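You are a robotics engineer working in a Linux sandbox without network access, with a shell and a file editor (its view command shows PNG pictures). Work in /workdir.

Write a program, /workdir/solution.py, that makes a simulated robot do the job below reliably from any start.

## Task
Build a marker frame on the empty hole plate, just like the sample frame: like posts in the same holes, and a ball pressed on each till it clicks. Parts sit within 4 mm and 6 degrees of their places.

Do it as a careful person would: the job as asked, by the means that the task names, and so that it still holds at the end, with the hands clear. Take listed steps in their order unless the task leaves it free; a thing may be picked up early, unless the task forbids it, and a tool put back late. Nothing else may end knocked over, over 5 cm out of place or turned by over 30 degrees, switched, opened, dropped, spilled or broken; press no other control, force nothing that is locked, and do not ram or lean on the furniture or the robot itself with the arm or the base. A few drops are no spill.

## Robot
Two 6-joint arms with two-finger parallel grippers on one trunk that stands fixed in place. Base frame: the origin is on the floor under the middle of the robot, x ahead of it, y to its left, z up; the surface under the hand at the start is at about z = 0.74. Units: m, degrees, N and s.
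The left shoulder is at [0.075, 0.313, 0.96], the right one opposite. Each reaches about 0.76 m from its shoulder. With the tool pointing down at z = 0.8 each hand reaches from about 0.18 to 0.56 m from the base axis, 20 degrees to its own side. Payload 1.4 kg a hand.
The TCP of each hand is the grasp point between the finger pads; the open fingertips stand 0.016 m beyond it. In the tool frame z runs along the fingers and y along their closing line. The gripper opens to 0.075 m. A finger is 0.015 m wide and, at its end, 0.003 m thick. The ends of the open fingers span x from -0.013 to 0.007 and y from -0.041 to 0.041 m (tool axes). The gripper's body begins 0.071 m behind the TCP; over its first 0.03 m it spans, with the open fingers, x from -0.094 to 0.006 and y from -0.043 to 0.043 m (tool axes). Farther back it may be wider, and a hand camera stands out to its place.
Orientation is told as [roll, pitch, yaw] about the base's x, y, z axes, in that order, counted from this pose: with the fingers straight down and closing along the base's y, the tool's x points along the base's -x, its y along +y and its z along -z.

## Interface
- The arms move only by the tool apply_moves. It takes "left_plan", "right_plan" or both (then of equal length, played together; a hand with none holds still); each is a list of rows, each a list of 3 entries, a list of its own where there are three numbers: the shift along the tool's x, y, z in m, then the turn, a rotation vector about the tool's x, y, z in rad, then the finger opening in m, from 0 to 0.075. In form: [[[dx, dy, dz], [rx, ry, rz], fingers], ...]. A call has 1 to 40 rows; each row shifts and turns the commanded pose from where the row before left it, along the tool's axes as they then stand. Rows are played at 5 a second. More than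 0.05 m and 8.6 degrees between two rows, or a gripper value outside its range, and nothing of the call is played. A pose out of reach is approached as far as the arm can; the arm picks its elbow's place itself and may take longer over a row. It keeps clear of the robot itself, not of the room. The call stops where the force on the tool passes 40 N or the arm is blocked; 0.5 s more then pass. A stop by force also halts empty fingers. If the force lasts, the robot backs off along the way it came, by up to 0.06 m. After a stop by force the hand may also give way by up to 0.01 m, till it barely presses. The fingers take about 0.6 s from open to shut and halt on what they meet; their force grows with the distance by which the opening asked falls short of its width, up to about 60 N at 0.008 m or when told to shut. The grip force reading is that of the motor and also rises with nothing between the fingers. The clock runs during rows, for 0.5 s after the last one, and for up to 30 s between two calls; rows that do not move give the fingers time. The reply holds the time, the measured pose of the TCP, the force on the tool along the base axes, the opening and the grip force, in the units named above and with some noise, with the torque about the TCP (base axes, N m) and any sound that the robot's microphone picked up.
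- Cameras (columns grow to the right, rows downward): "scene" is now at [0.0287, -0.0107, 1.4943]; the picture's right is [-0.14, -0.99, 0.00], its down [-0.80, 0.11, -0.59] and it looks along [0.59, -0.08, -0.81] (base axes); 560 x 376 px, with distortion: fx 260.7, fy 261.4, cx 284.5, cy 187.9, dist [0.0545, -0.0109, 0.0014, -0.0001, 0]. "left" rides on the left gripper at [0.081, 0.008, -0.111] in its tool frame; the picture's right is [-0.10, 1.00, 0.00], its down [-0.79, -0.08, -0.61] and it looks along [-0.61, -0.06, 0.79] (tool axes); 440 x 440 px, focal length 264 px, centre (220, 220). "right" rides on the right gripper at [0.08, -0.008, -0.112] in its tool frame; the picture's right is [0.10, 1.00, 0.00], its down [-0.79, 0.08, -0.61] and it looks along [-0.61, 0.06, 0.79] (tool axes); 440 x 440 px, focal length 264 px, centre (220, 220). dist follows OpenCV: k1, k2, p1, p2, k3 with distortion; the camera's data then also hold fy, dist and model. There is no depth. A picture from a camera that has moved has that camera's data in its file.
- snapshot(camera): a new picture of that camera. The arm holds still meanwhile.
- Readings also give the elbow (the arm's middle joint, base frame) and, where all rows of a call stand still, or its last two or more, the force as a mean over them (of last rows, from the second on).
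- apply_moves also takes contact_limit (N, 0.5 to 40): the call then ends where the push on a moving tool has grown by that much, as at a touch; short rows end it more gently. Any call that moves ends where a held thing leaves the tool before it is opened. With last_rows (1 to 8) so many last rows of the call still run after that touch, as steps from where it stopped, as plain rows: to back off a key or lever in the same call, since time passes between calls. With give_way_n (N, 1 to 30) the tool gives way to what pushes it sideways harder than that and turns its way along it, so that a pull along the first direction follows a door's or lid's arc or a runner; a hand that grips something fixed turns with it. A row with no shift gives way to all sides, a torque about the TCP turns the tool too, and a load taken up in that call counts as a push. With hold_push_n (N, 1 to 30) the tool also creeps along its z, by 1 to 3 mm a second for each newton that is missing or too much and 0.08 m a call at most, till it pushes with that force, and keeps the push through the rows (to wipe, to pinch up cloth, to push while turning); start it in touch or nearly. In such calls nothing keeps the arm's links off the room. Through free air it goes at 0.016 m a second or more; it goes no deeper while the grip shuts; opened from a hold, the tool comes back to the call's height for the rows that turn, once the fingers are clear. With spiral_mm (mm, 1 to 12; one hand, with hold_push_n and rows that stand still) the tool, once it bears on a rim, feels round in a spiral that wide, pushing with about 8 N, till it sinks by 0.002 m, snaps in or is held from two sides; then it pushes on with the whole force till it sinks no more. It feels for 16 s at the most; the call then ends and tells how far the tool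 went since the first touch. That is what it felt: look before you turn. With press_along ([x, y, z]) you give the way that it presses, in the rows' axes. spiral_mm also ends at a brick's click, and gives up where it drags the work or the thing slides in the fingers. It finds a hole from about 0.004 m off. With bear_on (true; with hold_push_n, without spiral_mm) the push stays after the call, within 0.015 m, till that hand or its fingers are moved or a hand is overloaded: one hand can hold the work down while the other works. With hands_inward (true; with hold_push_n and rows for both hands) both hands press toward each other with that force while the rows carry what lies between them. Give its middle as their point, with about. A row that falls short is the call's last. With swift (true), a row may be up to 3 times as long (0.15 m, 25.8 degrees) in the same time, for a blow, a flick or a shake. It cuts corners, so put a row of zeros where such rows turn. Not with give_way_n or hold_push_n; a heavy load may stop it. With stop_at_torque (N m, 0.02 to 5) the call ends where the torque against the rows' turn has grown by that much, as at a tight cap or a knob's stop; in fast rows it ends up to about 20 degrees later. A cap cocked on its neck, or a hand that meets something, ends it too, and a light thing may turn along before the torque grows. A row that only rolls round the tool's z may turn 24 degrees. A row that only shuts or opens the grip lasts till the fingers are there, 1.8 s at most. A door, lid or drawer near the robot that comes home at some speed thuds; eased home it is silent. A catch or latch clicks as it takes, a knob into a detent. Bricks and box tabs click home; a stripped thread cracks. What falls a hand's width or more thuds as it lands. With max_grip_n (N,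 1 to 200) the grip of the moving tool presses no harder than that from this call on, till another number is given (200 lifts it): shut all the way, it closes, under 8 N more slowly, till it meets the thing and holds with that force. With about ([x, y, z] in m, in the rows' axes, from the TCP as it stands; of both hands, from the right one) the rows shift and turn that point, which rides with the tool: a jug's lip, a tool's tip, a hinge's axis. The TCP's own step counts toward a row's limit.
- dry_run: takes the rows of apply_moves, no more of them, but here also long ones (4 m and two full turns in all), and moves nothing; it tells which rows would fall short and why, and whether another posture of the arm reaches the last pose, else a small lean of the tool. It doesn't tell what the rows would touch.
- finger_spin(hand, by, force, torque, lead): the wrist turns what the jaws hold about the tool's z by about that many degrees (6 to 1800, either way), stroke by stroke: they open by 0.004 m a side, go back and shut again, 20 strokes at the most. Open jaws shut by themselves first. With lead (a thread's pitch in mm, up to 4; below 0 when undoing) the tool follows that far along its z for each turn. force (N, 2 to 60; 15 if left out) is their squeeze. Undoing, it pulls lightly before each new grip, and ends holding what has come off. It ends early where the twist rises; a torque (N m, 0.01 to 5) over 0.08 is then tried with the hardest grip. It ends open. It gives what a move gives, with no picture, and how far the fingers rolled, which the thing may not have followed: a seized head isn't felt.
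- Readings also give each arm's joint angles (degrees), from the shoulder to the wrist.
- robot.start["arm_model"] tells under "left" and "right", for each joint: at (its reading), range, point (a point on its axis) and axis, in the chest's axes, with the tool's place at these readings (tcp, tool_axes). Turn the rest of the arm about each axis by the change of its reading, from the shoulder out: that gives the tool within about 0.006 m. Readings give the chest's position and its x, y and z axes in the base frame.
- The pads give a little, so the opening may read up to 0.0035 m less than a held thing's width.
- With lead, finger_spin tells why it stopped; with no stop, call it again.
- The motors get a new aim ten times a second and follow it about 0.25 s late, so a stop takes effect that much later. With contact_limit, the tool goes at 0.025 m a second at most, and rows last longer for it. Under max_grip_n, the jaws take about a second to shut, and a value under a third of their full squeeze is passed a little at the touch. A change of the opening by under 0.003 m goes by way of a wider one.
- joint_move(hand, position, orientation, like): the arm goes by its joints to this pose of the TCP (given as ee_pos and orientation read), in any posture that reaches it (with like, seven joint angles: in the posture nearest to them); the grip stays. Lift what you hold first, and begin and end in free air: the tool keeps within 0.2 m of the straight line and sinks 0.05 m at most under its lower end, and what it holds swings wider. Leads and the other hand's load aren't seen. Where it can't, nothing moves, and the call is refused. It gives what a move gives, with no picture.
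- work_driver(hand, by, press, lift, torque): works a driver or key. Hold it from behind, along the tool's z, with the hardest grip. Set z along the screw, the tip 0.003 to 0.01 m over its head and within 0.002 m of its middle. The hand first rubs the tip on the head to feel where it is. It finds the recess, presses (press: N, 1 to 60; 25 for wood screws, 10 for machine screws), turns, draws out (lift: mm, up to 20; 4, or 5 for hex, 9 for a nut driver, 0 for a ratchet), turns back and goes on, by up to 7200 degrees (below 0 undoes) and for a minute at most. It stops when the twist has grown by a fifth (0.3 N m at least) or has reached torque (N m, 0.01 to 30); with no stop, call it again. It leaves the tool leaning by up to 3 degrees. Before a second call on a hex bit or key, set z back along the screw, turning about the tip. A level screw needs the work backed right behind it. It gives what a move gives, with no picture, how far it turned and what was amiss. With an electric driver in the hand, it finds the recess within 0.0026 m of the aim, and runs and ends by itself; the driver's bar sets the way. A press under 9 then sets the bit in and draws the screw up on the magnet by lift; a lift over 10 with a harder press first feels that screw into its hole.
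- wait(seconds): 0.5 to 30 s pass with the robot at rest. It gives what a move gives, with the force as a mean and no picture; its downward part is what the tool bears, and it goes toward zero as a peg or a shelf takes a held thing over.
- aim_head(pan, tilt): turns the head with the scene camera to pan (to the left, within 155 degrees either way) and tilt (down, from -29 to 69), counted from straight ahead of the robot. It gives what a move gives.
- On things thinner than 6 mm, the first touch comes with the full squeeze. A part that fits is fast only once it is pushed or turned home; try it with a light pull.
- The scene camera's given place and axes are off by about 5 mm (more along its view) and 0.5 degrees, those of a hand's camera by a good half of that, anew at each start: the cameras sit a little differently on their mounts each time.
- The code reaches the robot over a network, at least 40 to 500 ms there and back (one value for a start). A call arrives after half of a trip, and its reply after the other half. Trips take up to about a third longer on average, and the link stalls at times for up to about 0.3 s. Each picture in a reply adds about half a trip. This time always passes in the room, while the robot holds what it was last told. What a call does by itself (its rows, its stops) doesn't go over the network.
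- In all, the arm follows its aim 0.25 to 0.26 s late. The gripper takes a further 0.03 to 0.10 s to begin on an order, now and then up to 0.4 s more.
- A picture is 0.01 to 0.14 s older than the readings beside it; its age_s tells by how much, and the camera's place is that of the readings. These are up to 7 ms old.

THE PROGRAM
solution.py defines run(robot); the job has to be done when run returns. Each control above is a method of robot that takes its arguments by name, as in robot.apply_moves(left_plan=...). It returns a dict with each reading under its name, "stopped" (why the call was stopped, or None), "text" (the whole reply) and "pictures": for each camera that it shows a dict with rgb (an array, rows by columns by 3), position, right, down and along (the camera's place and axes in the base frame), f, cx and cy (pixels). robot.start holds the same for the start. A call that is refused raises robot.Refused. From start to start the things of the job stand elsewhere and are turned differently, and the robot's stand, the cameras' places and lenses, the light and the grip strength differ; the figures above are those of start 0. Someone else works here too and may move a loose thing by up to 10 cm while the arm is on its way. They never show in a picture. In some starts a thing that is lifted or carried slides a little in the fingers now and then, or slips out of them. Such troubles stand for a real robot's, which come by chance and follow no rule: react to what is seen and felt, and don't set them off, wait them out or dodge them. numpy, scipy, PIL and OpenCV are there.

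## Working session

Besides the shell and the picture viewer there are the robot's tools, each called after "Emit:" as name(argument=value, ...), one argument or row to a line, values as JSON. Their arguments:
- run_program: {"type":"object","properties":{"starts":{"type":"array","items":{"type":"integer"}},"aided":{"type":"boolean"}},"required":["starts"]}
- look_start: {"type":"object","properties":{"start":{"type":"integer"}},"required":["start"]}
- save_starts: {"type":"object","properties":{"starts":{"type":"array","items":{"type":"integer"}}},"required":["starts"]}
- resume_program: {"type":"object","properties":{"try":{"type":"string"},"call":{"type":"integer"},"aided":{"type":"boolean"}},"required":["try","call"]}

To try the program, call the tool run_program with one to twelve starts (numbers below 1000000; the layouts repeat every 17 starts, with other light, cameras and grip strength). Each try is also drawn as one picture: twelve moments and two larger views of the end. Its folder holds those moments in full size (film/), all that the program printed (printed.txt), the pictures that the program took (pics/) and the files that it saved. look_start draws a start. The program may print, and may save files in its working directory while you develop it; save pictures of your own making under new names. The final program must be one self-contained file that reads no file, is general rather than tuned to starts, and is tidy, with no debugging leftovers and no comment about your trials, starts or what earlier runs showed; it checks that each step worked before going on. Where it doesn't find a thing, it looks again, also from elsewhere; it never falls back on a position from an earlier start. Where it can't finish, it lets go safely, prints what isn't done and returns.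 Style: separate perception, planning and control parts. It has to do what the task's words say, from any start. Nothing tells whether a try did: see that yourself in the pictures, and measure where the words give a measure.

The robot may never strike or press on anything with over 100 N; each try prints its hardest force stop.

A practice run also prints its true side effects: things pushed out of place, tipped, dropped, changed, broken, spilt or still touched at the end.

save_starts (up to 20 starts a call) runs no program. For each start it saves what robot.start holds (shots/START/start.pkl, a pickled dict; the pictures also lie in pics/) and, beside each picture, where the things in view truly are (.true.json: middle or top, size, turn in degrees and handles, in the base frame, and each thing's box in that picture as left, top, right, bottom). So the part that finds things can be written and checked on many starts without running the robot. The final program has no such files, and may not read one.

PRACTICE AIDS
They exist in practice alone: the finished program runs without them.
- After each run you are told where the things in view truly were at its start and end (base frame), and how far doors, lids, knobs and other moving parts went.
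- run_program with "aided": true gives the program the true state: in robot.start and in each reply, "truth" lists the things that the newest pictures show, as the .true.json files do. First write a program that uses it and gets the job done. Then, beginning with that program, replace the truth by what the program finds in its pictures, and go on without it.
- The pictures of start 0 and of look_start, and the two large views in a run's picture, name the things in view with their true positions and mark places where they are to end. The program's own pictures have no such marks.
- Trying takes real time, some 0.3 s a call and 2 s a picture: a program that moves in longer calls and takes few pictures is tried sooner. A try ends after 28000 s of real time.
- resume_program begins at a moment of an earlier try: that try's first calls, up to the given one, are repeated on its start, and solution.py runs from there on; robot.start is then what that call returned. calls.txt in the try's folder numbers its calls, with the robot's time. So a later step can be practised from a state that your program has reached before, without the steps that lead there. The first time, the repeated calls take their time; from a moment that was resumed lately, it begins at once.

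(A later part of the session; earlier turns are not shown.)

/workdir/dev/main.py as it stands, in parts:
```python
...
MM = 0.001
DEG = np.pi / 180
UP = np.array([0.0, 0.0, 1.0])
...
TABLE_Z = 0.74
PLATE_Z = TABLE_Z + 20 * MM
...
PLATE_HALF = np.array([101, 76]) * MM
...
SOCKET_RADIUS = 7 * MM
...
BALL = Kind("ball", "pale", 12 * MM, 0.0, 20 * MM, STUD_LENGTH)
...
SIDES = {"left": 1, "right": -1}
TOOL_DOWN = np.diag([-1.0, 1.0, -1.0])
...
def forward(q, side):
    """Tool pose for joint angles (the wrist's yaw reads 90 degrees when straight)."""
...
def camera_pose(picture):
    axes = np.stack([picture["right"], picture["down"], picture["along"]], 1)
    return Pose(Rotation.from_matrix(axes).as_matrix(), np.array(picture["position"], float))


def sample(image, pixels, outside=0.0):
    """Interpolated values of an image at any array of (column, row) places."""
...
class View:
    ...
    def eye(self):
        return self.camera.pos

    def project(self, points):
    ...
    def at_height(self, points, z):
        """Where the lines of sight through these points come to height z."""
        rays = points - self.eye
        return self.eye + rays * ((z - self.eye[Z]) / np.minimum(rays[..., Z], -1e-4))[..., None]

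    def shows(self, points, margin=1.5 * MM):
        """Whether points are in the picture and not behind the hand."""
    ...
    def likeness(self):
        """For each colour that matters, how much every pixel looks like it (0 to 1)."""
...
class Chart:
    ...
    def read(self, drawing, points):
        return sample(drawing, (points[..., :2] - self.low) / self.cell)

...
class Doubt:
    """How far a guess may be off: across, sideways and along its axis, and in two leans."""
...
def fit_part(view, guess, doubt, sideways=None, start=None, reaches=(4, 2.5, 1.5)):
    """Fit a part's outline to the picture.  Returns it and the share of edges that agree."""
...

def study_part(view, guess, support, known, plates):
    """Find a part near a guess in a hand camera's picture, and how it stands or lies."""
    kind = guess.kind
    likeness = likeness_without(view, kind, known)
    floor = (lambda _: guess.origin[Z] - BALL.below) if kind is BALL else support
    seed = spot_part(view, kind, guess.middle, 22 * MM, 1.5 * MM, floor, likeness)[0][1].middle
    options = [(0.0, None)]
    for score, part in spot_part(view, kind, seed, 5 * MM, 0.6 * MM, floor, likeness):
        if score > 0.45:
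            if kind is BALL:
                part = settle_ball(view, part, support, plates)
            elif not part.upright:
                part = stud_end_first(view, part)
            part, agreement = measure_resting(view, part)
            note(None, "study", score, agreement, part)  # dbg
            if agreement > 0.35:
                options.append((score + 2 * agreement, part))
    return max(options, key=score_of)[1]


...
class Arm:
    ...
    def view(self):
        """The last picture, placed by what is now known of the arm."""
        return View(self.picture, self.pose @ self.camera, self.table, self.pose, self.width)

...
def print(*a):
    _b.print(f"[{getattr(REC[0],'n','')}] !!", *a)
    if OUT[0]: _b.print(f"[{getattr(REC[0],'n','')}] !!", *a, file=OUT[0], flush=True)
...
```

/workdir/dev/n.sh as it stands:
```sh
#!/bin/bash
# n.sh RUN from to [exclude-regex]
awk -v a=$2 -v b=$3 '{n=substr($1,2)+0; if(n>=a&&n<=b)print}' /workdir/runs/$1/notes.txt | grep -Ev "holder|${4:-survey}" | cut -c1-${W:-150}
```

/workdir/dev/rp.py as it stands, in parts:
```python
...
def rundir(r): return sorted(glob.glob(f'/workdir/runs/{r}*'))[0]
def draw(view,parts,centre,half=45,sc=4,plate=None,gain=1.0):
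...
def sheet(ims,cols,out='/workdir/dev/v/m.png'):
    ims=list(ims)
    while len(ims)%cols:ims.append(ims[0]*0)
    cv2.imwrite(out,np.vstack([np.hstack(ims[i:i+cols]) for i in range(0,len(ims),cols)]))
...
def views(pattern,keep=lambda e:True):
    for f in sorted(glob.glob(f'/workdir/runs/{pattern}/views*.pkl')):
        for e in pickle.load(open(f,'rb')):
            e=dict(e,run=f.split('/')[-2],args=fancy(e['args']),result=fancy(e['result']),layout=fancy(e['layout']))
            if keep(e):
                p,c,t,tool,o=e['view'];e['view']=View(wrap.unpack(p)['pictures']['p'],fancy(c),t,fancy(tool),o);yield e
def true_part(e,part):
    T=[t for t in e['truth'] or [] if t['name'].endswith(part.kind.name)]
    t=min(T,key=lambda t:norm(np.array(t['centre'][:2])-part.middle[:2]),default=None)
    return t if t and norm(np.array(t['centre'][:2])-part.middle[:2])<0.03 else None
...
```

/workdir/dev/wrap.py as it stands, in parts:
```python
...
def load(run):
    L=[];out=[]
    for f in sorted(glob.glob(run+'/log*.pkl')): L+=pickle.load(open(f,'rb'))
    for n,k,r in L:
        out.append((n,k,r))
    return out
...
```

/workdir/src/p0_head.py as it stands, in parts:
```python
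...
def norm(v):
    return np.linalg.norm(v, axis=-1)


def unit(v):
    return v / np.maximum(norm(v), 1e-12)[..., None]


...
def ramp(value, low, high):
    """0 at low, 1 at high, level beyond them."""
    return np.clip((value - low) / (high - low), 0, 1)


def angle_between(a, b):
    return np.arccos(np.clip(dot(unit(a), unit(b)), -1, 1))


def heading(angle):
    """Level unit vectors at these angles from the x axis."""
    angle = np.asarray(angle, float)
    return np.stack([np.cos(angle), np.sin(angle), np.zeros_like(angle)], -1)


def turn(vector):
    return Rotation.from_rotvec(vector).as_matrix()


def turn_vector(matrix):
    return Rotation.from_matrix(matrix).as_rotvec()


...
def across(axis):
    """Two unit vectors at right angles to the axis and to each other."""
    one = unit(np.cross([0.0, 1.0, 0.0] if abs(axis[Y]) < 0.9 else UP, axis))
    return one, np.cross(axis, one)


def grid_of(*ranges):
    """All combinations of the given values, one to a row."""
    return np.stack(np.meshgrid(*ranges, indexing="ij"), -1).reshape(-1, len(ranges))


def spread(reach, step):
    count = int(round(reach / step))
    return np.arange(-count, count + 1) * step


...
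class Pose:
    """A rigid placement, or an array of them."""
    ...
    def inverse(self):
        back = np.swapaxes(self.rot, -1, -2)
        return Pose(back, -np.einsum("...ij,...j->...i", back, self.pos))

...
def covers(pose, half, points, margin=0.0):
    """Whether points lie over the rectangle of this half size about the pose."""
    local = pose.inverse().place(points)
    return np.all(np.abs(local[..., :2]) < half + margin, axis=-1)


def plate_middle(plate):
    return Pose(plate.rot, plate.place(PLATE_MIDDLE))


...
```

```bash
cd /workdir; W=170 bash dev/n.sh 019_start23 239 262 "survey|refit|inspect|plate "; python - <<'E'
import sys,glob;sys.path.insert(0,'dev');import wrap
L=wrap.load('runs/019_start23')
for n in (427,): print(L[n][1])
for n in range(241,252): print(n,L[n][0],L[n][2].get('left_joint angles'),L[n][2].get('left_force'),len(L[n][1].get('left_plan',[])))
E
```

```text
[239]l steer [10.26  0.34  0.08] 
[240]l held [-0.11  0.08 -0.03] size cue z -0.24 view 46.72 
[240]l steer [10.88 -0.68 -0.03] 
[240]       truth [('hole p', [0.555, 0.048, 0.75], 0), ('long p', [0.618, 0.113, 0.813], 1)] thought [0.6117, 0.1153, 0.8163] 
[241]l dipped [ 4.16 -0.88 -1.18]  F=[-1. -0.  4.] w=11.6 
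[242]l held [ 0.37 -0.23  0.1 ] size cue z 0.10 view 46.09 
[242]l gap [ 3.43 -1.41 14.91]  F=[-1. -0.  4.] w=11.6 
[243]l pushed 5 [ 2.93 -1.14 -3.88]  F=[-2.  1.  8.] w=11.6 
[245]l held [-0.63  0.12 -0.18] size cue z 1.08 view 47.92 
[245]l gap [13.61 -4.56 28.49]  F=[-2.  0. -0.] w=11.6 
[245]       truth [('hole p', [0.555, 0.048, 0.75], 0), ('long p', [0.628, 0.109, 0.816], 2)] thought [0.6222, 0.1131, 0.8184] 
[245]l held [-5.71 -0.88 19.29] size cue z 14.57 view 47.92 
[247]l held [-1.16 -0.28 -0.36] size cue z 4.18 view 48.79 
[249]l held [ 0.88 -0.04  0.26] size cue z 2.06 view 45.81 
[249]l steer [ 4.9  -4.44  1.64] 
[250]l steer [ 4.23 -0.21  0.91] 
[251]l steer [ 4.24 -0.54 -0.61] 
[252]l held [-0.12  0.06 -0.03] size cue z 2.00 view 46.36 
[252]l steer [ 4.93 -0.66 -3.1 ] 
[253]l steer [ 4.7  -0.16 -0.51] 
[254]l held [ 0.06 -0.08  0.01] size cue z 1.87 view 46.39 
[254]l steer [ 5.06 -0.7  -0.42] 
[254]       truth [('hole p', [0.555, 0.048, 0.75], 0), ('long p', [0.603, 0.119, 0.821], 0)] thought [0.6103, 0.1152, 0.8105] 
[255]l dipped [ -2.7    1.17 -12.3 ]  F=[-2.  1. -1.] w=11.6 
[256]l held [-0.06  0.14 -0.01] size cue z 1.72 view 45.10 
[256]l gap [-1.75  0.99  4.33]  F=[-2.  1. -1.] w=11.6 
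[258]l pushed 4 [-3.48  0.13 -1.69]  F=[ 1. -0.  6.] w=11.6 
[260]l held [-0.18 -0.15 -0.06] size cue z 1.85 view 45.26 
[260]l gap [-1.81  0.64  1.67]  F=[1. 0. 1.] w=11.6 
[260]       truth [('hole p', [0.555, 0.048, 0.75], 0), ('long p', [0.601, 0.12, 0.803], 1)] thought [0.6085, 0.1151, 0.7925] 
{'right_plan': [[[-0.0321, -0.0004, -0.0169], [0.0007, -0.093, -0.0005], 0.0], [[-0.0335, -0.0005, -0.0138], [0.0007, -0.093, -0.0005], 0.0], [[-0.0, 0.0, -0.0], [-0.0, 0.0, 0.0], 0.0]]}
241 apply_moves [18.6, 59.5, 0.0, 51.4, 37.1, 88.3, -3.6] [-0.6, -0.2, 3.7] 6
242 snapshot None None 0
243 apply_moves [18.6, 59.9, 0.0, 51.1, 37.4, 88.3, -3.6] [-2.1, 0.9, 8.2] 4
244 apply_moves [18.5, 59.6, 0.0, 48.7, 38.0, 88.3, -3.6] [-2.4, 0.3, -0.3] 3
245 snapshot None None 0
246 apply_moves [18.4, 59.4, 0.0, 45.2, 41.3, 88.3, -3.6] [1.2, -1.4, 0.3] 6
247 snapshot None None 0
248 apply_moves [18.4, 52.8, 0.0, 59.7, 36.1, 88.3, -3.6] [0.4, -0.4, 0.0] 9
249 snapshot None None 0
250 apply_moves [18.7, 52.8, 0.0, 59.7, 35.5, 89.1, -3.5] [-0.1, 0.3, 0.5] 3
251 apply_moves [18.7, 52.8, 0.0, 59.7, 35.5, 89.5, -3.6] [0.0, 1.1, -1.1] 3
```

```bash
cd /workdir; cat > dev/r15.py <<'E'
import sys,glob,re;sys.path.insert(0,'/workdir/dev');import wrap,numpy as np
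np.set_printoptions(precision=1,suppress=True,linewidth=200)
R=[]
for run in sorted(glob.glob('/workdir/runs/'+sys.argv[1])):
    L=wrap.load(run)
    P={int(m[1]):(m[2],int(m[3])) for m in re.finditer(r'\[(\d+)\]([lr]) pushed (\d+)',open(run+'/notes.txt').read())}
    for n,(h,f) in P.items():
        if n+1 in P or L[n+1][0]!='apply_moves' or L[n][2]['stopped'] or 'reach' in L[n][2]['text']: continue
        h={'l':'left','r':'right'}[h]
        q=[np.delete(L[k][2][h+'_joint angles'],2) for k in (n,n+1)]
        rows=L[n+1][1][h+'_plan']
        R.append((q[0][2],f,len(rows),sum(np.linalg.norm(r[0]) for r in rows)*1000,*(q[1]-q[0])[1:4],L[n+1][2][h+'_force'][2]))
R=np.array(R)
for lo,hi in ((30,45),(45,55),(55,70),(70,90),(90,120),(120,170)):
  for fl,fh in ((0,6),(6,30)):
    S=R[(R[:,0]>=lo)&(R[:,0]<hi)&(R[:,1]>fl)&(R[:,1]<=fh)]
    if len(S):print(lo,hi,fl,len(S),'rows,mm',S[:,2:4].mean(0),'dq mean',S[:,4:7].mean(0),'min',S[:,4:7].min(0),'max',S[:,4:7].max(0))
E
python dev/r15.py '019*'
```

```text
45 55 0 34 rows,mm [ 2.7 58. ] dq mean [-0.2 -0.2 -0. ] min [-0.5 -2.4 -1.5] max [0.  0.8 1.1]
45 55 6 21 rows,mm [ 3.1 79.1] dq mean [-0.2 -0.2 -0.1] min [-0.5 -0.7 -0.5] max [0.2 0.1 0.2]
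55 70 0 38 rows,mm [ 2.3 47.3] dq mean [-0.2 -0.1 -0. ] min [-0.3 -0.4 -0.3] max [0.  0.1 0.1]
55 70 6 29 rows,mm [ 3.1 72.8] dq mean [-0.2 -0.1 -0.2] min [-0.5 -0.4 -1.1] max [0.1 0.4 0.1]
70 90 0 22 rows,mm [ 2.1 38.8] dq mean [-0.2 -0.1  0. ] min [-0.3 -0.2 -0.2] max [-0.1  0.   0.1]
70 90 6 16 rows,mm [ 3.1 69.8] dq mean [-0.3 -0.1 -0.1] min [-0.5 -0.2 -0.7] max [-0.1  0.2  0.1]
90 120 0 15 rows,mm [ 2.2 40.9] dq mean [-0.1 -0.1 -0. ] min [-0.3 -0.1 -0.2] max [0.  0.  0.1]
90 120 6 15 rows,mm [ 2.8 75.8] dq mean [-0.4 -0.2 -0.3] min [-1.  -0.4 -0.9] max [-0.1 -0.1  0.2]
```

```bash
cd /workdir; cat > dev/aims.py <<'E'
"""aims.py RUN hand from to: commanded joint angles (my IK) against those read"""
import sys;sys.path.insert(0,'/workdir/dev')
from rp import *
L=wrap.load(rundir(sys.argv[1]));h=sys.argv[2];a,b=map(int,sys.argv[3:5]);aim=None
np.set_printoptions(precision=1)
for n,(name,k,r) in enumerate(L[:b+1]):
    if isinstance(r,str):continue
    if name=='joint_move' and k['hand']==h:
        aim=Pose(Rotation.from_euler('xyz',k['orientation'],degrees=True).as_matrix()@TOOL_DOWN,np.array(k['position']));qs=[inverse(aim,SIDES[h])]
    elif name=='apply_moves' and h+'_plan' in k and aim is not None:
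        qs=[]
        for s,w,_ in k[h+'_plan']: aim=aim@Pose(turn(w),np.array(s));qs.append(inverse(aim,SIDES[h]))
    else: continue
    if n>=a:
        q=np.delete(r[h+'_joint angles'],2);qs=np.array(qs)/DEG
        print(n,name[:5],'q',q[1:4],'aim-q',qs[-1,1:4]-q[1:4],'elbow aims',qs[-7:,2],'F',r[h+'_force'])
E
python dev/aims.py 019_start23 left 215 256
```

```text
215 apply q [31.5 99.5 17.7] aim-q [-0.4 -0.1 -0.2] elbow aims [99.7 99.2 98.7 98.2 98.2 98.2 99.4] F [1.8, -0.1, -0.4]
216 apply q [57.1 50.9 41. ] aim-q [ 0.2 -2.   0.6] elbow aims [50.4 48.5 47.4 50.  50.  50.  48.9] F [0.1, 0.4, 0.3]
218 joint q [57.1 50.8 41. ] aim-q [-0.3 -0.1  0.1] elbow aims [50.7] F [0.0, -0.8, -0.4]
219 apply q [58.3 52.4 38.5] aim-q [-0.7 -0.5 -0.4] elbow aims [52.2 52.7 53.1 53.1 53.1 51.9] F [0.9, -1.1, -0.2]
221 apply q [58.3 52.8 37. ] aim-q [-0.3 -0.6  0.2] elbow aims [52.2 52.1 52.2] F [0.0, -0.5, -1.2]
222 apply q [58.2 52.8 37. ] aim-q [-0.8 -0.3  0. ] elbow aims [52.5 52.5 52.5 52.5 52.5] F [2.3, -0.9, 0.5]
223 apply q [57.7 52.8 37. ] aim-q [-0.3 -0.3 -0. ] elbow aims [52.4 52.5 52.5 52.5 52.5] F [1.8, -0.5, -0.2]
225 apply q [57.9 54.  36.8] aim-q [ 1.5 -1.5  0.3] elbow aims [52.5 52.5 52.5 52.5 52.5] F [0.9, -0.2, 4.1]
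227 apply q [58.1 54.1 36.9] aim-q [3.6 2.  2.7] elbow aims [55.3 56.1 56.1 56.1] F [1.7, -0.8, 10.3]
228 apply q [57.8 54.1 36.8] aim-q [ 0.1 -0.3  0.1] elbow aims [55.3 53.8 53.8] F [-0.3, 0.0, 1.6]
230 apply q [56.7 54.  38.4] aim-q [ 0.3 -1.9  0.8] elbow aims [52.2 51.6 51.  51.  51.  52.1] F [0.4, 0.6, 0.3]
232 apply q [57.7 52.3 38.3] aim-q [ 0.2 -0.9  0.1] elbow aims [51.5 50.2 50.2 50.2 51.4] F [1.1, 0.4, -0.1]
234 apply q [57.7 52.4 37.4] aim-q [-0.3 -0.3 -0.1] elbow aims [52.1 52.1 52.1] F [0.4, 0.1, -1.0]
236 apply q [57.7 52.5 36.9] aim-q [-0.4 -0.3  0.4] elbow aims [52.1 52.2 52.2] F [2.8, -0.7, -0.5]
237 apply q [57.7 52.6 37.2] aim-q [-0.3 -0.4  0.1] elbow aims [52.2 52.2 52.2] F [-1.1, -0.1, -0.2]
239 apply q [57.7 52.5 37.3] aim-q [-0.4 -0.1 -0.1] elbow aims [52.4 52.4 52.4] F [0.2, 0.2, -0.2]
241 apply q [59.5 51.4 37.1] aim-q [0.1 0.8 0.3] elbow aims [52.3 52.6 52.3 52.3 52.3 52.2] F [-0.6, -0.2, 3.7]
243 apply q [59.9 51.1 37.4] aim-q [3.4 2.4 2.6] elbow aims [52.7 53.5 53.5 53.5] F [-2.1, 0.9, 8.2]
244 apply q [59.6 48.7 38. ] aim-q [ 0.   2.1 -0.5] elbow aims [52.6 50.8 50.8] F [-2.4, 0.3, -0.3]
246 apply q [59.4 45.2 41.3] aim-q [-0.4  1.1 -0.8] elbow aims [46.6 45.9 45.2 45.2 45.2 46.3] F [1.2, -1.4, 0.3]
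248 apply q [52.8 59.7 36.1] aim-q [-0.4 -0.8  0.3] elbow aims [53.6 55.9 58.  60.1 60.1 60.1 58.9] F [0.4, -0.4, 0.0]
250 apply q [52.8 59.7 35.5] aim-q [-0.3 -0.2 -0.1] elbow aims [59.5 59.5 59.5] F [-0.1, 0.3, 0.5]
251 apply q [52.8 59.7 35.5] aim-q [-0.2 -0.3  0. ] elbow aims [59.4 59.4 59.4] F [0.0, 1.1, -1.1]
253 apply q [52.8 59.6 35.5] aim-q [-0.3 -0.1  0. ] elbow aims [59.5 59.5 59.5] F [0.7, -0.4, -0.1]
255 apply q [54.7 59.3 35.4] aim-q [-0.5  0.1  0.2] elbow aims [59.4 59.4 59.4 59.4 59.4] F [-2.2, 1.4, -0.9]
```

```bash
cd /workdir; cat > dev/r16.py <<'E'
import sys,glob,re;sys.path.insert(0,'/workdir/dev');import wrap,numpy as np
np.set_printoptions(precision=2,suppress=True,linewidth=200)
R=[]
for run in sorted(glob.glob('/workdir/runs/'+sys.argv[1])):
    L=wrap.load(run)
    for m in re.finditer(r'\[(\d+)\]([lr]) steer',open(run+'/notes.txt').read()):
        n=int(m[1]);h={'l':'left','r':'right'}[m[2]]
        if n+1>=len(L) or L[n+1][0]!='apply_moves' or len(L[n+1][1].get(h+'_plan',[])) not in (3,4,5,6,7) or L[n+1][2]['stopped']:continue
        k=n
        while h+'_joint angles' not in L[k][2]:k-=1
        rows=L[n+1][1][h+'_plan']
        if np.linalg.norm(np.sum([r[0] for r in rows],0))>0.015:continue
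        q0,q1=(np.delete(L[i][2][h+'_joint angles'],2) for i in (k,n+1))
        R.append((int(run.split('start')[1]),q0[2],q1[2]-q0[2],q0[3],max(np.linalg.norm(r[0]) for r in rows)*1000,n+1,h=='left'))
R=np.array(R)
for lo,hi in ((30,40),(40,45),(45,50),(50,55),(55,60),(60,70),(70,90),(90,120),(120,170)):
    S=R[(R[:,1]>=lo)&(R[:,1]<hi)]
    if len(S):B=S[abs(S[:,2])>0.35];print(lo,hi,len(S),len(B),'starts',sorted(set(B[:,0].astype(int).tolist())),'dq',B[:12,2],'all starts',sorted(set(S[:,0].astype(int).tolist())))
E
python dev/r16.py '019*'; grep -c CREEP runs/019*/notes.txt | tr '\n' ' '; grep CREEP runs/019_start26/notes.txt | head -12
```

```text
40 45 18 1 starts [29] dq [-0.8] all starts [22, 26, 29, 32]
45 50 96 6 starts [20, 23, 32] dq [-0.9  0.8  0.6 -0.4 -0.4  1.4] all starts [17, 18, 20, 22, 23, 24, 25, 26, 27, 29, 32]
50 55 217 6 starts [18, 23, 26, 29] dq [-0.4 -0.9 -1.3  0.4  0.4 -0.6] all starts [17, 18, 20, 22, 23, 24, 25, 26, 27, 29, 32]
55 60 138 2 starts [23, 32] dq [-0.5  0.9] all starts [17, 18, 20, 22, 23, 24, 25, 26, 27, 29, 32]
60 70 126 0 starts [] dq [] all starts [17, 18, 20, 22, 23, 24, 25, 26, 27, 29, 32]
70 90 126 1 starts [27] dq [-1.2] all starts [17, 18, 20, 22, 23, 24, 25, 26, 27, 29, 32]
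90 120 105 0 starts [] dq [] all starts [17, 18, 20, 22, 23, 24, 25, 26, 27, 29, 32]
120 170 50 0 starts [] dq [] all starts [17, 18, 20, 22, 23, 25, 26, 29, 32]
runs/019_start17/notes.txt:0 runs/019_start18/notes.txt:5 runs/019_start20/notes.txt:1 runs/019_start21/notes.txt:0 runs/019_start22/notes.txt:0 runs/019_start23/notes.txt:4 runs/019_start24/notes.txt:0 runs/019_start25/notes.txt:0 runs/019_start26/notes.txt:30 runs/019_start27/notes.txt:5 runs/019_start29/notes.txt:2 runs/019_start32/notes.txt:3 [497]r CREEP [ 0.05 -0.31  0.53  0.15  0.28 -0.05] 
[501]r CREEP [ 0.01 -0.28  0.48  0.73 -0.01 -0.07] 
[509]r CREEP [-0.02 -0.35  0.58  0.5  -0.01 -0.06] 
[514]r CREEP [ 0.03 -0.37  0.56  0.76 -0.03 -0.05] 
[518]r CREEP [ 0.   -0.32  0.53  0.77 -0.03 -0.12] 
[523]r CREEP [ 0.04 -0.39  0.57  1.01 -0.02 -0.05] 
[527]r CREEP [-0.03 -0.36  0.53  0.61  0.   -0.05] 
[540]r CREEP [-0.05 -0.27  0.5  -0.1  -0.41 -0.06] 
[544]r CREEP [ 0.1  -0.31  0.44  0.82  0.23 -0.07] 
[548]r CREEP [-0.04 -0.33  0.48  0.78 -0.67 -0.07] 
[554]r CREEP [-0.06 -0.38  0.58  0.34  0.18 -0.06] 
[558]r CREEP [-0.   -0.31  0.52  0.76 -0.01 -0.08] 
```

```bash
cd /workdir; W=150 bash dev/n.sh 019_start26 484 530 "survey|refit|inspect|plate |held| post "; python dev/aims.py 019_start26 right 490 512;  grep -E "!!|MOVE" runs/019_start26/notes.txt | awk '{n=substr($1,2)+0; if(n>480)print}' | cut -c1-110
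```

```text
[486] study 1.10 1.00 m@[422.1 240.4 755. ] 
[486] study 0.88 0.46 m@[457.6 282.8 746.5]ax[-0.65 -0.76 -0.  ] 
[488]r at 1.00 m@[423.9 239.9 755. ] [-0.49 -0.62  0.29] 
[488]r steer [-0.11  0.3   1.42] 
[489]r steer [ 1.07 -1.69  0.85] 
[490]r at 1.00 m@[423.7 239.  755. ] [ 0.06  0.08 -0.04] 
[490]r steer [0.15 0.2  0.3 ] 
[491]r gripped [23.1  -0.24 28.79] [22.81  0.   28.74]  F=[-0. -0. -0.] w=11.8 
[496]r steer [10.17  0.41  1.37] 
[497]r CREEP [ 0.05 -0.31  0.53  0.15  0.28 -0.05] 
[497]r steer [11.07 -2.52  0.84] 
[499]r steer [11.69  0.5   0.11] 
[500]r steer [10.22  3.7  -0.16] 
[501]r CREEP [ 0.01 -0.28  0.48  0.73 -0.01 -0.07] 
[501]r steer [11.22 -2.03 -0.13] 
[503]r steer [11.63  0.66  0.05] 
[504]r steer [10.31  3.61 -0.16] 
[505]r steer [11.35 -1.84  0.26] 
[506]r steer [11.46 -1.38  0.14] 
[507]r steer [11.54  0.08  0.23] 
[508]r steer [10.54  2.71 -0.17] 
[509]r CREEP [-0.02 -0.35  0.58  0.5  -0.01 -0.06] 
[509]r steer [11.98 -2.3  -0.45] 
[511]r steer [12.04 -1.54 -0.76] 
[512]r steer [11.93  0.03 -0.72] 
[513]r steer [10.71  3.07 -0.2 ] 
[514]r CREEP [ 0.03 -0.37  0.56  0.76 -0.03 -0.05] 
[514]r steer [12.23 -3.08  0.1 ] 
[516]r steer [12.19 -0.11  0.37] 
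[517]r steer [10.84  2.86 -0.26] 
[518]r CREEP [ 0.   -0.32  0.53  0.77 -0.03 -0.12] 
[518]r steer [12.08 -3.27 -0.36] 
[520]r steer [12.1   1.17 -0.  ] 
[521]r steer [11.93  0.52 -0.1 ] 
[522]r steer [10.87  3.39 -0.29] 
[523]r CREEP [ 0.04 -0.39  0.57  1.01 -0.02 -0.05] 
[523]r steer [12.53 -4.02  0.12] 
[525]r steer [12.54 -0.41  0.01] 
[526]r steer [11.05  2.6  -0.33] 
[527]r CREEP [-0.03 -0.36  0.53  0.61  0.   -0.05] 
[527]r steer [12.84 -2.83 -0.86] 
[529]r steer [12.65  0.1   0.91] 
[530]r steer [12.58  0.18  0.49] 
[530]       truth [('hole p', [0.459, 0.076, 0.75], 0), ('medium', [0.543, 0.133, 0.807], 1)] thought [0.5405, 0.1349, 0.809] 
491 apply q [64.1 59.1  9. ] aim-q [-0.  -0.7  0. ] elbow aims [58.4 58.4] F [-0.2, -0.3, -0.3]
492 apply q [62.2 58.2 12.2] aim-q [-0.5 -0.5  0. ] elbow aims [57.5 57.3 57.1 56.7 56.7 56.7 57.7] F [-0.1, 0.6, -0.7]
493 apply q [65.3 47.  24.9] aim-q [-1.2  0.8 -0.7] elbow aims [43.8 43.4 47.3 48.8 48.8 48.8 47.8] F [-0.1, 0.1, -0.1]
495 apply q [65.3 49.6 21.3] aim-q [-0.5  0.7 -0.8] elbow aims [49.3 51.3 51.3 51.3 50.3] F [2.9, 0.9, -0.3]
497 apply q [65.3 49.5 21.3] aim-q [ 0.1 -0.8 -0.1] elbow aims [48.7 48.7 48.7] F [-0.9, 0.5, 0.6]
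498 joint q [65.3 49.6 21.3] aim-q [-0.2 -0.4  0.1] elbow aims [49.2] F [1.8, 1.2, 0.5]
499 apply q [65.3 49.6 20.7] aim-q [-0.3 -0.4  0.1] elbow aims [49.2 49.2 49.2] F [0.8, 0.2, 0.0]
501 apply q [65.3 49.5 21.3] aim-q [ 0.1 -0.8  0.1] elbow aims [48.7 48.7 48.7] F [-0.9, -0.4, -0.7]
502 joint q [65.3 49.6 21.2] aim-q [-0.2 -0.4  0.1] elbow aims [49.2] F [-0.2, -0.4, 0.1]
503 apply q [65.2 49.6 20.7] aim-q [-0.1 -0.4  0.2] elbow aims [49.2 49.2 49.2] F [1.5, 1.8, -0.3]
505 apply q [65.3 49.5 21.3] aim-q [ 0.  -0.8  0. ] elbow aims [48.7 48.7 48.7] F [-1.4, -1.2, 0.0]
506 apply q [65.3 49.5 21.2] aim-q [-0.3 -0.3 -0.2] elbow aims [49.2 49.2 49.2] F [-0.7, -1.2, -0.5]
507 apply q [65.3 49.5 20.9] aim-q [-0.3 -0.3  0.1] elbow aims [49.2 49.1 49.2] F [-0.3, 0.0, -0.2]
509 apply q [65.2 49.5 21.3] aim-q [ 0.1 -0.9  0.1] elbow aims [48.6 48.6 48.6] F [0.1, -0.2, -0.3]
510 joint q [65.2 49.5 21.3] aim-q [-0.2 -0.3  0. ] elbow aims [49.2] F [-0.1, 0.3, 0.9]
511 apply q [65.3 49.5 21.1] aim-q [-0.3 -0.3 -0.2] elbow aims [49.2 49.2 49.2] F [-0.3, -0.1, -0.4]
512 apply q [65.2 49.5 20.8] aim-q [-0.2 -0.3  0. ] elbow aims [49.2 49.2 49.2] F [0.4, -0.7, -0.3]
[484] MOVE -1 m@[420. 240. 755.] medium post at D3 48.00 27.20 True None 
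[690] MOVE 1 b@[412.5 -36.5 760. ] ball at D3 15.00 0.58 True None 
[717] MOVE -1 b@[ 438.5 -182.   760. ] ball at A1 5.00 0.64 True None 
[741] MOVE -1 b@[ 558. -316.  760.] ball at A3 25.00 1.25 True None 
[789] MOVE -1 b@[ 436.5 -308.   760. ] ball at D1 30.00 1.86 True None 
[818] MOVE -1 b@[ 558.5 -214.   760. ] ball at B2 20.00 1.21 True None 
[826] !! the ball at B2 is out of reach with this grip
[854] MOVE -1 b@[646.   6. 760.] ball at C3 45.00 4.87 True None 
[889] MOVE 1 b@[280. 120. 760.] ball at B2 10.00 9.43 True None 
[894] MOVE 1 b@[285.4 125.3 752. ]ax[0.49 0.82 0.29] ball at B2 40.00 26.23 False None 
[928] MOVE 1 b@[380. 240. 760.] ball at B2 10.00 9.43 True None 
[966] !! The frame is complete.
```

```bash
cd /workdir; cat > dev/r17.py <<'E'
import sys;sys.path.insert(0,'/workdir/dev')
from rp import *
for run in sorted(glob.glob('/workdir/runs/019*')):
    L=wrap.load(run)
    for h in ('left','right'):
        def pose(r):
            rot = Rotation.from_euler("xyz", r[h + "_orientation"], degrees=True).as_matrix()
            return Pose(rot @ TOOL_DOWN, np.array(r[h + "_ee_pos"]))
        g=pose(L[0][2]).inverse()@camera_pose(L[0][2]['pictures'][h]);last=L[0][2];D=[]
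        for name,k,r in L[1:]:
            if isinstance(r,str):continue
            if h+'_ee_pos' in r:last=r
            elif name=='snapshot' and k['camera']==h:
                c=pose(last).inverse()@camera_pose(r['pictures'][h]);D.append(np.r_[(c.pos-g.pos)/MM,turn_vector(c.rot@g.rot.T)/DEG])
        D=np.array(D);print(run[-2:],h[0],np.median(D,0),D.std(0),np.abs(D-np.median(D,0)).max(0))
E
python dev/r17.py
```

```text
17 l [ 0.23  0.07 -0.08  0.04  0.03 -0.01] [0.31 0.23 0.22 0.04 0.03 0.03] [1.25 1.   0.6  0.13 0.13 0.12]
17 r [-0.75  0.97 -0.24  0.02 -0.02 -0.  ] [0.36 0.56 0.27 0.04 0.04 0.03] [0.92 1.48 0.7  0.11 0.17 0.08]
18 l [ 0.07  0.21  0.14 -0.09 -0.02  0.04] [0.22 0.24 0.19 0.04 0.04 0.03] [1.39 0.79 0.56 0.11 0.19 0.08]
18 r [-0.2  -0.33  0.25  0.02 -0.01  0.01] [0.38 0.6  0.37 0.04 0.05 0.03] [1.76 1.2  0.92 0.12 0.13 0.1 ]
20 l [ 0.49 -0.59 -0.58  0.01  0.04  0.01] [0.23 0.28 0.21 0.03 0.04 0.03] [0.82 0.7  0.69 0.07 0.16 0.09]
20 r [-0.65  0.68 -0.6   0.03  0.05  0.02] [0.39 0.53 0.32 0.03 0.04 0.04] [1.56 1.65 1.16 0.09 0.12 0.12]
21 l [ 0.26  0.07 -0.27  0.1   0.01 -0.01] [0.33 0.21 0.23 0.04 0.03 0.04] [1.15 0.74 0.66 0.08 0.08 0.12]
21 r [-0.34 -0.73  0.79  0.1   0.01  0.02] [0.14 0.86 0.46 0.04 0.04 0.05] [0.24 1.44 1.02 0.07 0.07 0.08]
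22 l [-0.08  0.2  -0.23 -0.01  0.05 -0.02] [0.22 0.18 0.19 0.04 0.03 0.03] [0.73 0.56 0.62 0.13 0.1  0.1 ]
22 r [-0.13 -0.59  0.94  0.05  0.01 -0.09] [0.41 0.57 0.4  0.05 0.04 0.04] [1.34 1.46 1.48 0.24 0.13 0.15]
23 l [ 0.27 -0.21 -0.35 -0.05 -0.07  0.02] [0.29 0.41 0.39 0.07 0.05 0.04] [2.32 2.77 3.35 0.42 0.36 0.29]
23 r [ 0.11  0.29 -0.18  0.    0.07 -0.  ] [0.54 0.37 0.34 0.05 0.07 0.04] [1.48 1.14 0.93 0.17 0.18 0.12]
24 l [-0.1  -0.22 -0.17 -0.02 -0.03  0.01] [0.3  0.38 0.24 0.04 0.03 0.03] [1.08 1.17 0.72 0.08 0.09 0.06]
24 r [ 0.98 -0.31  0.49  0.03 -0.04  0.01] [0.56 0.36 0.32 0.04 0.04 0.03] [1.56 1.31 0.87 0.16 0.1  0.06]
25 l [ 0.03 -0.29 -0.16 -0.01 -0.   -0.01] [0.17 0.4  0.18 0.03 0.04 0.03] [0.44 0.98 0.36 0.08 0.09 0.06]
25 r [-0.2   0.19 -0.28  0.08 -0.01  0.04] [0.43 0.27 0.33 0.04 0.03 0.03] [1.06 0.83 0.78 0.14 0.08 0.07]
26 l [-0.01  0.46  0.37  0.   -0.06 -0.05] [0.23 0.31 0.19 0.03 0.04 0.03] [0.86 1.01 0.52 0.08 0.15 0.06]
26 r [-1.29 -1.3   1.03 -0.09  0.   -0.04] [0.47 0.46 0.49 0.04 0.04 0.03] [1.71 1.24 1.11 0.09 0.1  0.08]
27 l [ 0.39  0.01  0.14 -0.02  0.05  0.01] [0.38 0.25 0.21 0.03 0.03 0.03] [1.05 0.61 0.5  0.07 0.08 0.06]
27 r [-1.32  0.48 -0.12 -0.02  0.03  0.01] [0.54 0.4  0.32 0.04 0.03 0.03] [1.43 1.32 0.97 0.12 0.08 0.06]
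29 l [ 0.55  0.2   0.3  -0.05 -0.01  0.01] [0.3  0.19 0.23 0.04 0.04 0.03] [0.74 0.46 0.95 0.17 0.22 0.08]
29 r [-0.99  0.67 -0.25 -0.    0.02  0.05] [0.5  0.65 0.24 0.05 0.05 0.04] [1.59 2.29 0.91 0.31 0.24 0.26]
32 l [ 0.33 -0.3  -0.28  0.02  0.03  0.01] [0.31 0.39 0.37 0.09 0.04 0.06] [1.7  2.52 3.01 0.72 0.26 0.43]
32 r [-0.4   0.43 -0.01  0.02 -0.07  0.05] [0.73 0.48 0.41 0.05 0.06 0.04] [2.61 1.6  1.43 0.11 0.12 0.19]
```

```bash
cd /workdir; cat > dev/r18.py <<'E'
import sys;sys.path.insert(0,'/workdir/dev')
from rp import *
for run in sorted(glob.glob('/workdir/runs/019*'))[3:]:
    L=wrap.load(run)
    for h in ('left','right'):
        def pose(r):
            rot = Rotation.from_euler("xyz", r[h + "_orientation"], degrees=True).as_matrix()
            return Pose(rot @ TOOL_DOWN, np.array(r[h + "_ee_pos"]))
        last=L[0][2];A=[];B=[];C=[];E=[]
        for name,k,r in L[1:]:
            if isinstance(r,str):continue
            if h+'_ee_pos' in r:last=r
            elif name=='snapshot' and k['camera']==h:
                p=pose(last);c=camera_pose(r['pictures'][h]);f=forward(np.delete(last[h+'_joint angles'],2)*DEG,SIDES[h])
                A.append(np.hstack([p.rot,np.eye(3)]));B.append(c.pos-p.pos);C.append(c.pos-f.pos);E.append(p.pos-f.pos)
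        A=np.vstack(A);out=[]
        for Y in (B,C,E):
            Y=np.ravel(Y);x=np.linalg.lstsq(A,Y,rcond=None)[0];out+=[x[3:]/MM,round(float(np.median(abs(A@x-Y))*1.48/MM),2)]
        print(run[-2:],h[0],'cam-ee',*out[:2],'cam-fk',*out[2:4],'ee-fk',*out[4:],x[:3]/MM)
E
python dev/r18.py
```

```text
21 l cam-ee [ 0.13 -0.84 -0.36] 0.16 cam-fk [ 0.17 -0.79  0.45] 0.29 ee-fk [0.04 0.05 0.81] 0.26 [ 0.08 -0.    0.46]
21 r cam-ee [1.33 0.86 1.04] 0.15 cam-fk [1.35 0.97 1.71] 0.23 ee-fk [0.02 0.11 0.67] 0.22 [-0.01 -0.12  0.38]
22 l cam-ee [-0.09 -0.65 -0.05] 0.17 cam-fk [-0.3  -0.73  0.59] 0.3 ee-fk [-0.21 -0.08  0.64] 0.3 [-0.2   0.13  0.43]
22 r cam-ee [1.1  0.31 0.91] 0.17 cam-fk [1.18 0.27 1.62] 0.32 ee-fk [ 0.08 -0.05  0.71] 0.27 [0.05 0.   0.41]
23 l cam-ee [-0.78  0.55 -0.25] 0.18 cam-fk [-0.77  0.71  0.55] 0.31 ee-fk [0.01 0.16 0.8 ] 0.3 [-0.01 -0.15  0.51]
23 r cam-ee [-0.17 -1.49  1.03] 0.18 cam-fk [-0.14 -1.46  1.66] 0.3 ee-fk [0.03 0.04 0.63] 0.29 [ 0.   -0.01  0.32]
24 l cam-ee [-0.99 -0.31 -0.35] 0.16 cam-fk [-1.07 -0.33  0.25] 0.23 ee-fk [-0.09 -0.02  0.61] 0.23 [-0.08  0.09  0.36]
24 r cam-ee [ 1.24 -1.07  1.38] 0.19 cam-fk [ 1.13 -1.12  2.27] 0.29 ee-fk [-0.1  -0.05  0.89] 0.26 [-0.1   0.02  0.63]
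25 l cam-ee [-0.86  0.31 -0.07] 0.19 cam-fk [-0.81  0.2   0.75] 0.27 ee-fk [ 0.05 -0.11  0.81] 0.27 [0.17 0.   0.48]
25 r cam-ee [ 0.31 -1.42  1.13] 0.17 cam-fk [ 0.33 -1.41  1.67] 0.27 ee-fk [0.02 0.01 0.53] 0.28 [-0.06  0.02  0.24]
26 l cam-ee [ 0.69 -0.44 -0.14] 0.16 cam-fk [ 0.76 -0.49  0.47] 0.26 ee-fk [ 0.07 -0.04  0.62] 0.26 [ 0.08 -0.    0.32]
26 r cam-ee [0.13 1.38 0.89] 0.16 cam-fk [0.14 1.43 1.56] 0.33 ee-fk [0.01 0.05 0.67] 0.3 [-0.01 -0.04  0.35]
27 l cam-ee [ 0.61  0.56 -0.2 ] 0.16 cam-fk [0.58 0.59 0.67] 0.29 ee-fk [-0.03  0.03  0.87] 0.29 [-0.03  0.04  0.59]
27 r cam-ee [-1.32  0.43  1.  ] 0.17 cam-fk [-1.44  0.44  1.59] 0.32 ee-fk [-0.12  0.01  0.59] 0.28 [-0.14 -0.01  0.35]
29 l cam-ee [ 0.55  0.56 -0.11] 0.16 cam-fk [0.37 0.59 0.87] 0.3 ee-fk [-0.18  0.03  0.98] 0.32 [-0.   -0.01  0.72]
29 r cam-ee [-1.35  0.25  0.98] 0.15 cam-fk [-1.37  0.24  1.64] 0.25 ee-fk [-0.02 -0.01  0.65] 0.27 [-0.    0.01  0.42]
32 l cam-ee [-0.56  0.51 -0.24] 0.17 cam-fk [-0.61  0.52  0.33] 0.3 ee-fk [-0.05  0.01  0.56] 0.3 [-0.08 -0.04  0.29]
32 r cam-ee [-0.45 -1.24  1.07] 0.17 cam-fk [-0.49 -1.24  1.81] 0.32 ee-fk [-0.04  0.    0.74] 0.32 [-0.01  0.04  0.47]
```

```bash
cd /workdir; cat /tmp/harvest.out; ls runs/01[89]_*/views* | awk -F/ '{print $2}' | uniq -c | tr '\n' ' '; cat > dev/t_ball.py <<'E'
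import sys;sys.path.insert(0,'/workdir/dev')
from rp import *
E=[];ims=[]
for e in views('01[89]*',lambda e:e['name']=='study_part' and e['args'][0].kind is BALL):
    r=e['result'];t=true_part(e,r or e['args'][0])
    if t is None or r is None: continue
    E.append(e)
    if t['tilt']>10 or not r.upright:
        v=e['view'];im=draw(v,[],r.origin,32,3,gain=1.3)
        cv2.putText(im,f"{e['run'][-2:]}:{e['n']} T{t['tilt']} e{r.tilt/DEG:.0f} v{angle_between(r.origin-v.eye,-UP)/DEG:.0f}",(2,12),0,0.42,(0,255,255),1);ims.append(im)
print(len(E),len(ims));sheet(ims,8)
E
python dev/t_ball.py
```

```text
[166, 223, 287, 245, 291, 125, 129, 303, 182, 144, 223]
      2 018_start2       2 019_start17       3 019_start18       3 019_start20       3 019_start22       3 019_start23       2 019_start24       2 019_start25       4 019_start26       2 019_start27       2 019_start29       3 019_start32 104 31
```

View /workdir/dev/v/m.png

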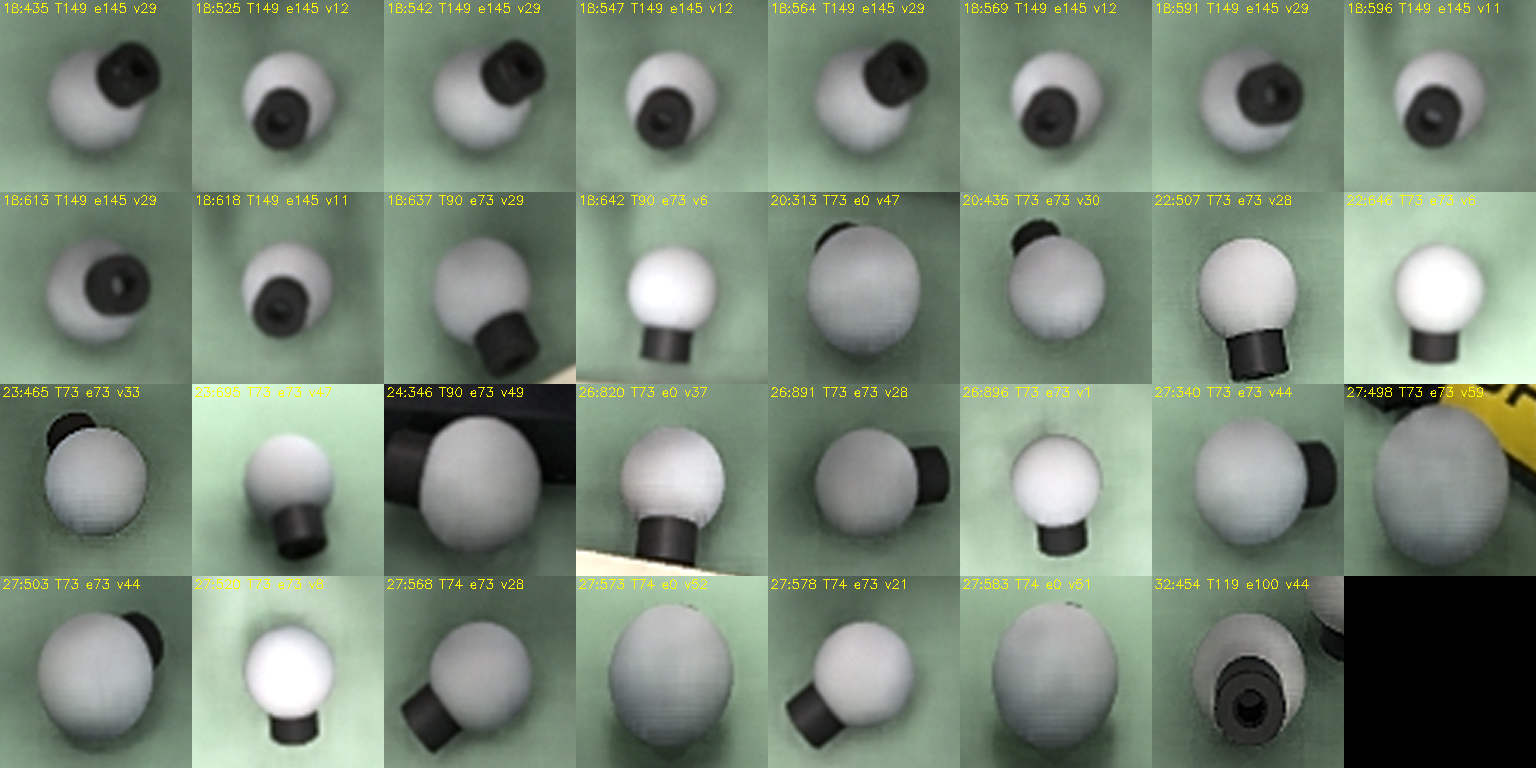

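```bash
cd /workdir; cat > dev/t_ball2.py <<'E'
import sys;sys.path.insert(0,'/workdir/dev')
from rp import *
def black(view,mode):
    r,g,b=np.moveaxis(view.rgb,-1,0);light=(r+g+b)/3
    if mode==0:return view.likeness['dark']
    gr=(g-(r+b)/2)/np.maximum(light,0.2)
    return (ramp(view.rgb.max(-1),0.6,0.35)*ramp(gr,*mode)).astype(np.float32)
def scores(view, middle, plates,img):
    ray = unit(middle - view.eye)
    plane = np.array(across(ray))
    offsets = grid_of(*[spread(23 * MM, 1 * MM)] * 2)
    points = middle + offsets @ plane
    known = view.shows(points)
    on_ball = norm(offsets) < BALL.radius
    for plate in plates:
        for z in (TABLE_Z, PLATE_Z):
            known &= on_ball | ~covers(plate_middle(plate), PLATE_HALF, view.at_height(points, z), 3 * MM)
    evidence = (sample(img, view.project(points)) - 0.5) * known
    tilt, yaw = grid_of(np.array([30, 45, 60, 73, 85, 100, 120, 145, 170]), np.arange(0, 360, 6)).T * DEG
    tilt, yaw = np.r_[0, tilt], np.r_[0, yaw]
    axes = heading(yaw) * np.sin(tilt)[:, None] + UP * np.cos(tilt)[:, None]
    pointing = -axes @ plane.T
    sine, cosine = norm(pointing)[:, None], (axes @ ray)[:, None]
    along = unit(pointing) @ offsets.T
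    aside = (unit(pointing)[:, ::-1] * [1, -1]) @ offsets.T
    bulge = np.abs(cosine) * np.sqrt(np.maximum(SOCKET_RADIUS ** 2 - aside ** 2, 0))
    socket = ((np.abs(aside) < SOCKET_RADIUS) & (along > 10 * MM * sine - bulge)
              & (along < BALL.below * sine + bulge) & (~on_ball | (cosine > 0)))
    s=socket@evidence
    return s[0],s[np.isclose(tilt,73*DEG)].max(),s[tilt>80*DEG].max()
R=[]
for e in views('01[89]*',lambda e:e['name']=='study_part' and e['args'][0].kind is BALL):
    r=e['result'];t=true_part(e,r or e['args'][0])
    if t is None or r is None: continue
    v=e['view'];m=fit_part(v,r,Doubt((15*MM,)*3,(0.1*DEG,)*2))[0].origin
    zt=t['centre'][2]+0.004*np.cos(t['tilt']*DEG)
    R.append((int(e['run'].split('start')[1]),e['n'],t['tilt'],angle_between(r.origin-v.eye,-UP)/DEG,(m[2]-zt)/MM,*[x for mode in (0,(0.14,0.08),(0.11,0.05)) for x in scores(v,m,e['layout'].plates,black(v,mode))]))
R=np.array(R);np.set_printoptions(precision=0)
U=R[R[:,2]<10];Ly=R[R[:,2]>=10]
print('size err',np.percentile(U[:,4],[0,10,50,90,100]),np.percentile(Ly[:,4],[0,10,50,90,100]))
for k in (5,8,11):
    print('upright margin',np.sort(U[:,k]-U[:,k+1:k+3].max(1))[[0,1,2,3,4,6,10,20,35]],'lying',np.sort(Ly[:,k]-Ly[:,k+1:k+3].max(1))[::-1][:10])
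print(U[np.argsort(U[:,8]-U[:,9:11].max(1))[:8]]);print(Ly[np.argsort(-Ly[:,8]+Ly[:,9:11].max(1))[:8]])
E
python dev/t_ball2.py
```

```text
size err [-4. -2.  1.  3.  5.] [-14. -12.  -4.   3.   4.]
upright margin [-31. -24. -21. -19. -12.  -8.   8.  22.  35.] lying [ 26.  11.   9.   0.  -5. -21. -24. -24. -25. -28.]
upright margin [ 3.  5.  8.  8. 10. 10. 12. 14. 19.] lying [  6.   2.  -9. -10. -17. -18. -20. -24. -24. -27.]
upright margin [-11.  -9.  -5.  -4.  -4.  -1.   0.   5.  12.] lying [ 10.   7.  -3.  -7.  -8. -10. -12. -17. -21. -26.]
[[ 25. 337.   0.  49.   2.  28.  -9. -17. -11. -14. -35. -25. -14. -35.]
 [  2. 347.   0.  51.  -2.  29.   4.  19.  -4.  -9. -21. -19. -10. -26.]
 [ 18. 389.   0.  42.   2.  19. -16.   1. -19. -26. -45. -30. -26. -45.]
 [ 27. 476.   0.  30.   1.   7.  17.  17. -17. -25. -32. -20. -40. -51.]
 [ 32. 484.   0.  54.   3.  34.  26.  21.   4.  -5. -12.  -7.  -6. -28.]
 [ 20. 471.   0.  53.  -1.  49.  42.  38.  12.  -1.   2.  -7.  -3.  -9.]
 [ 29. 289.   0.  43.   3.  32.  12.   4. -15. -26. -45. -27. -26. -45.]
 [ 27. 454.   0.  49.   2.  43.  21.   2.  -5. -15. -36. -15. -15. -36.]]
[[ 26. 820.  73.  37.   4.  33.  32.  24.  29.  24.  15.  25.  15.   7.]
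 [ 27. 520.  73.   8. -10.   0.  21.  19.   0.  -2.  -4.   0.  -7.  -9.]
 [ 26. 896.  73.   1. -10.   0.  34.  35.   0.   8.   9.   0.   2.   3.]
 [ 20. 435.  73.  30.  -6. -12.  12.   0. -22. -12. -24. -24. -17. -29.]
 [ 22. 646.  73.   6.  -9.   0.  28.  18.   0.  17.  10.   0.  10.   4.]
 [ 22. 507.  73.  28.  -2.  19.  58.  44.  17.  35.  23.  15.  28.  16.]
 [ 18. 642.  90.   6. -13.   0.  35.  28.   0.  20.  13.   0.   8.   4.]
 [ 23. 465.  73.  33.   1.  -5.  25.  24. -27.  -3. -15. -29.  -9. -21.]]
```

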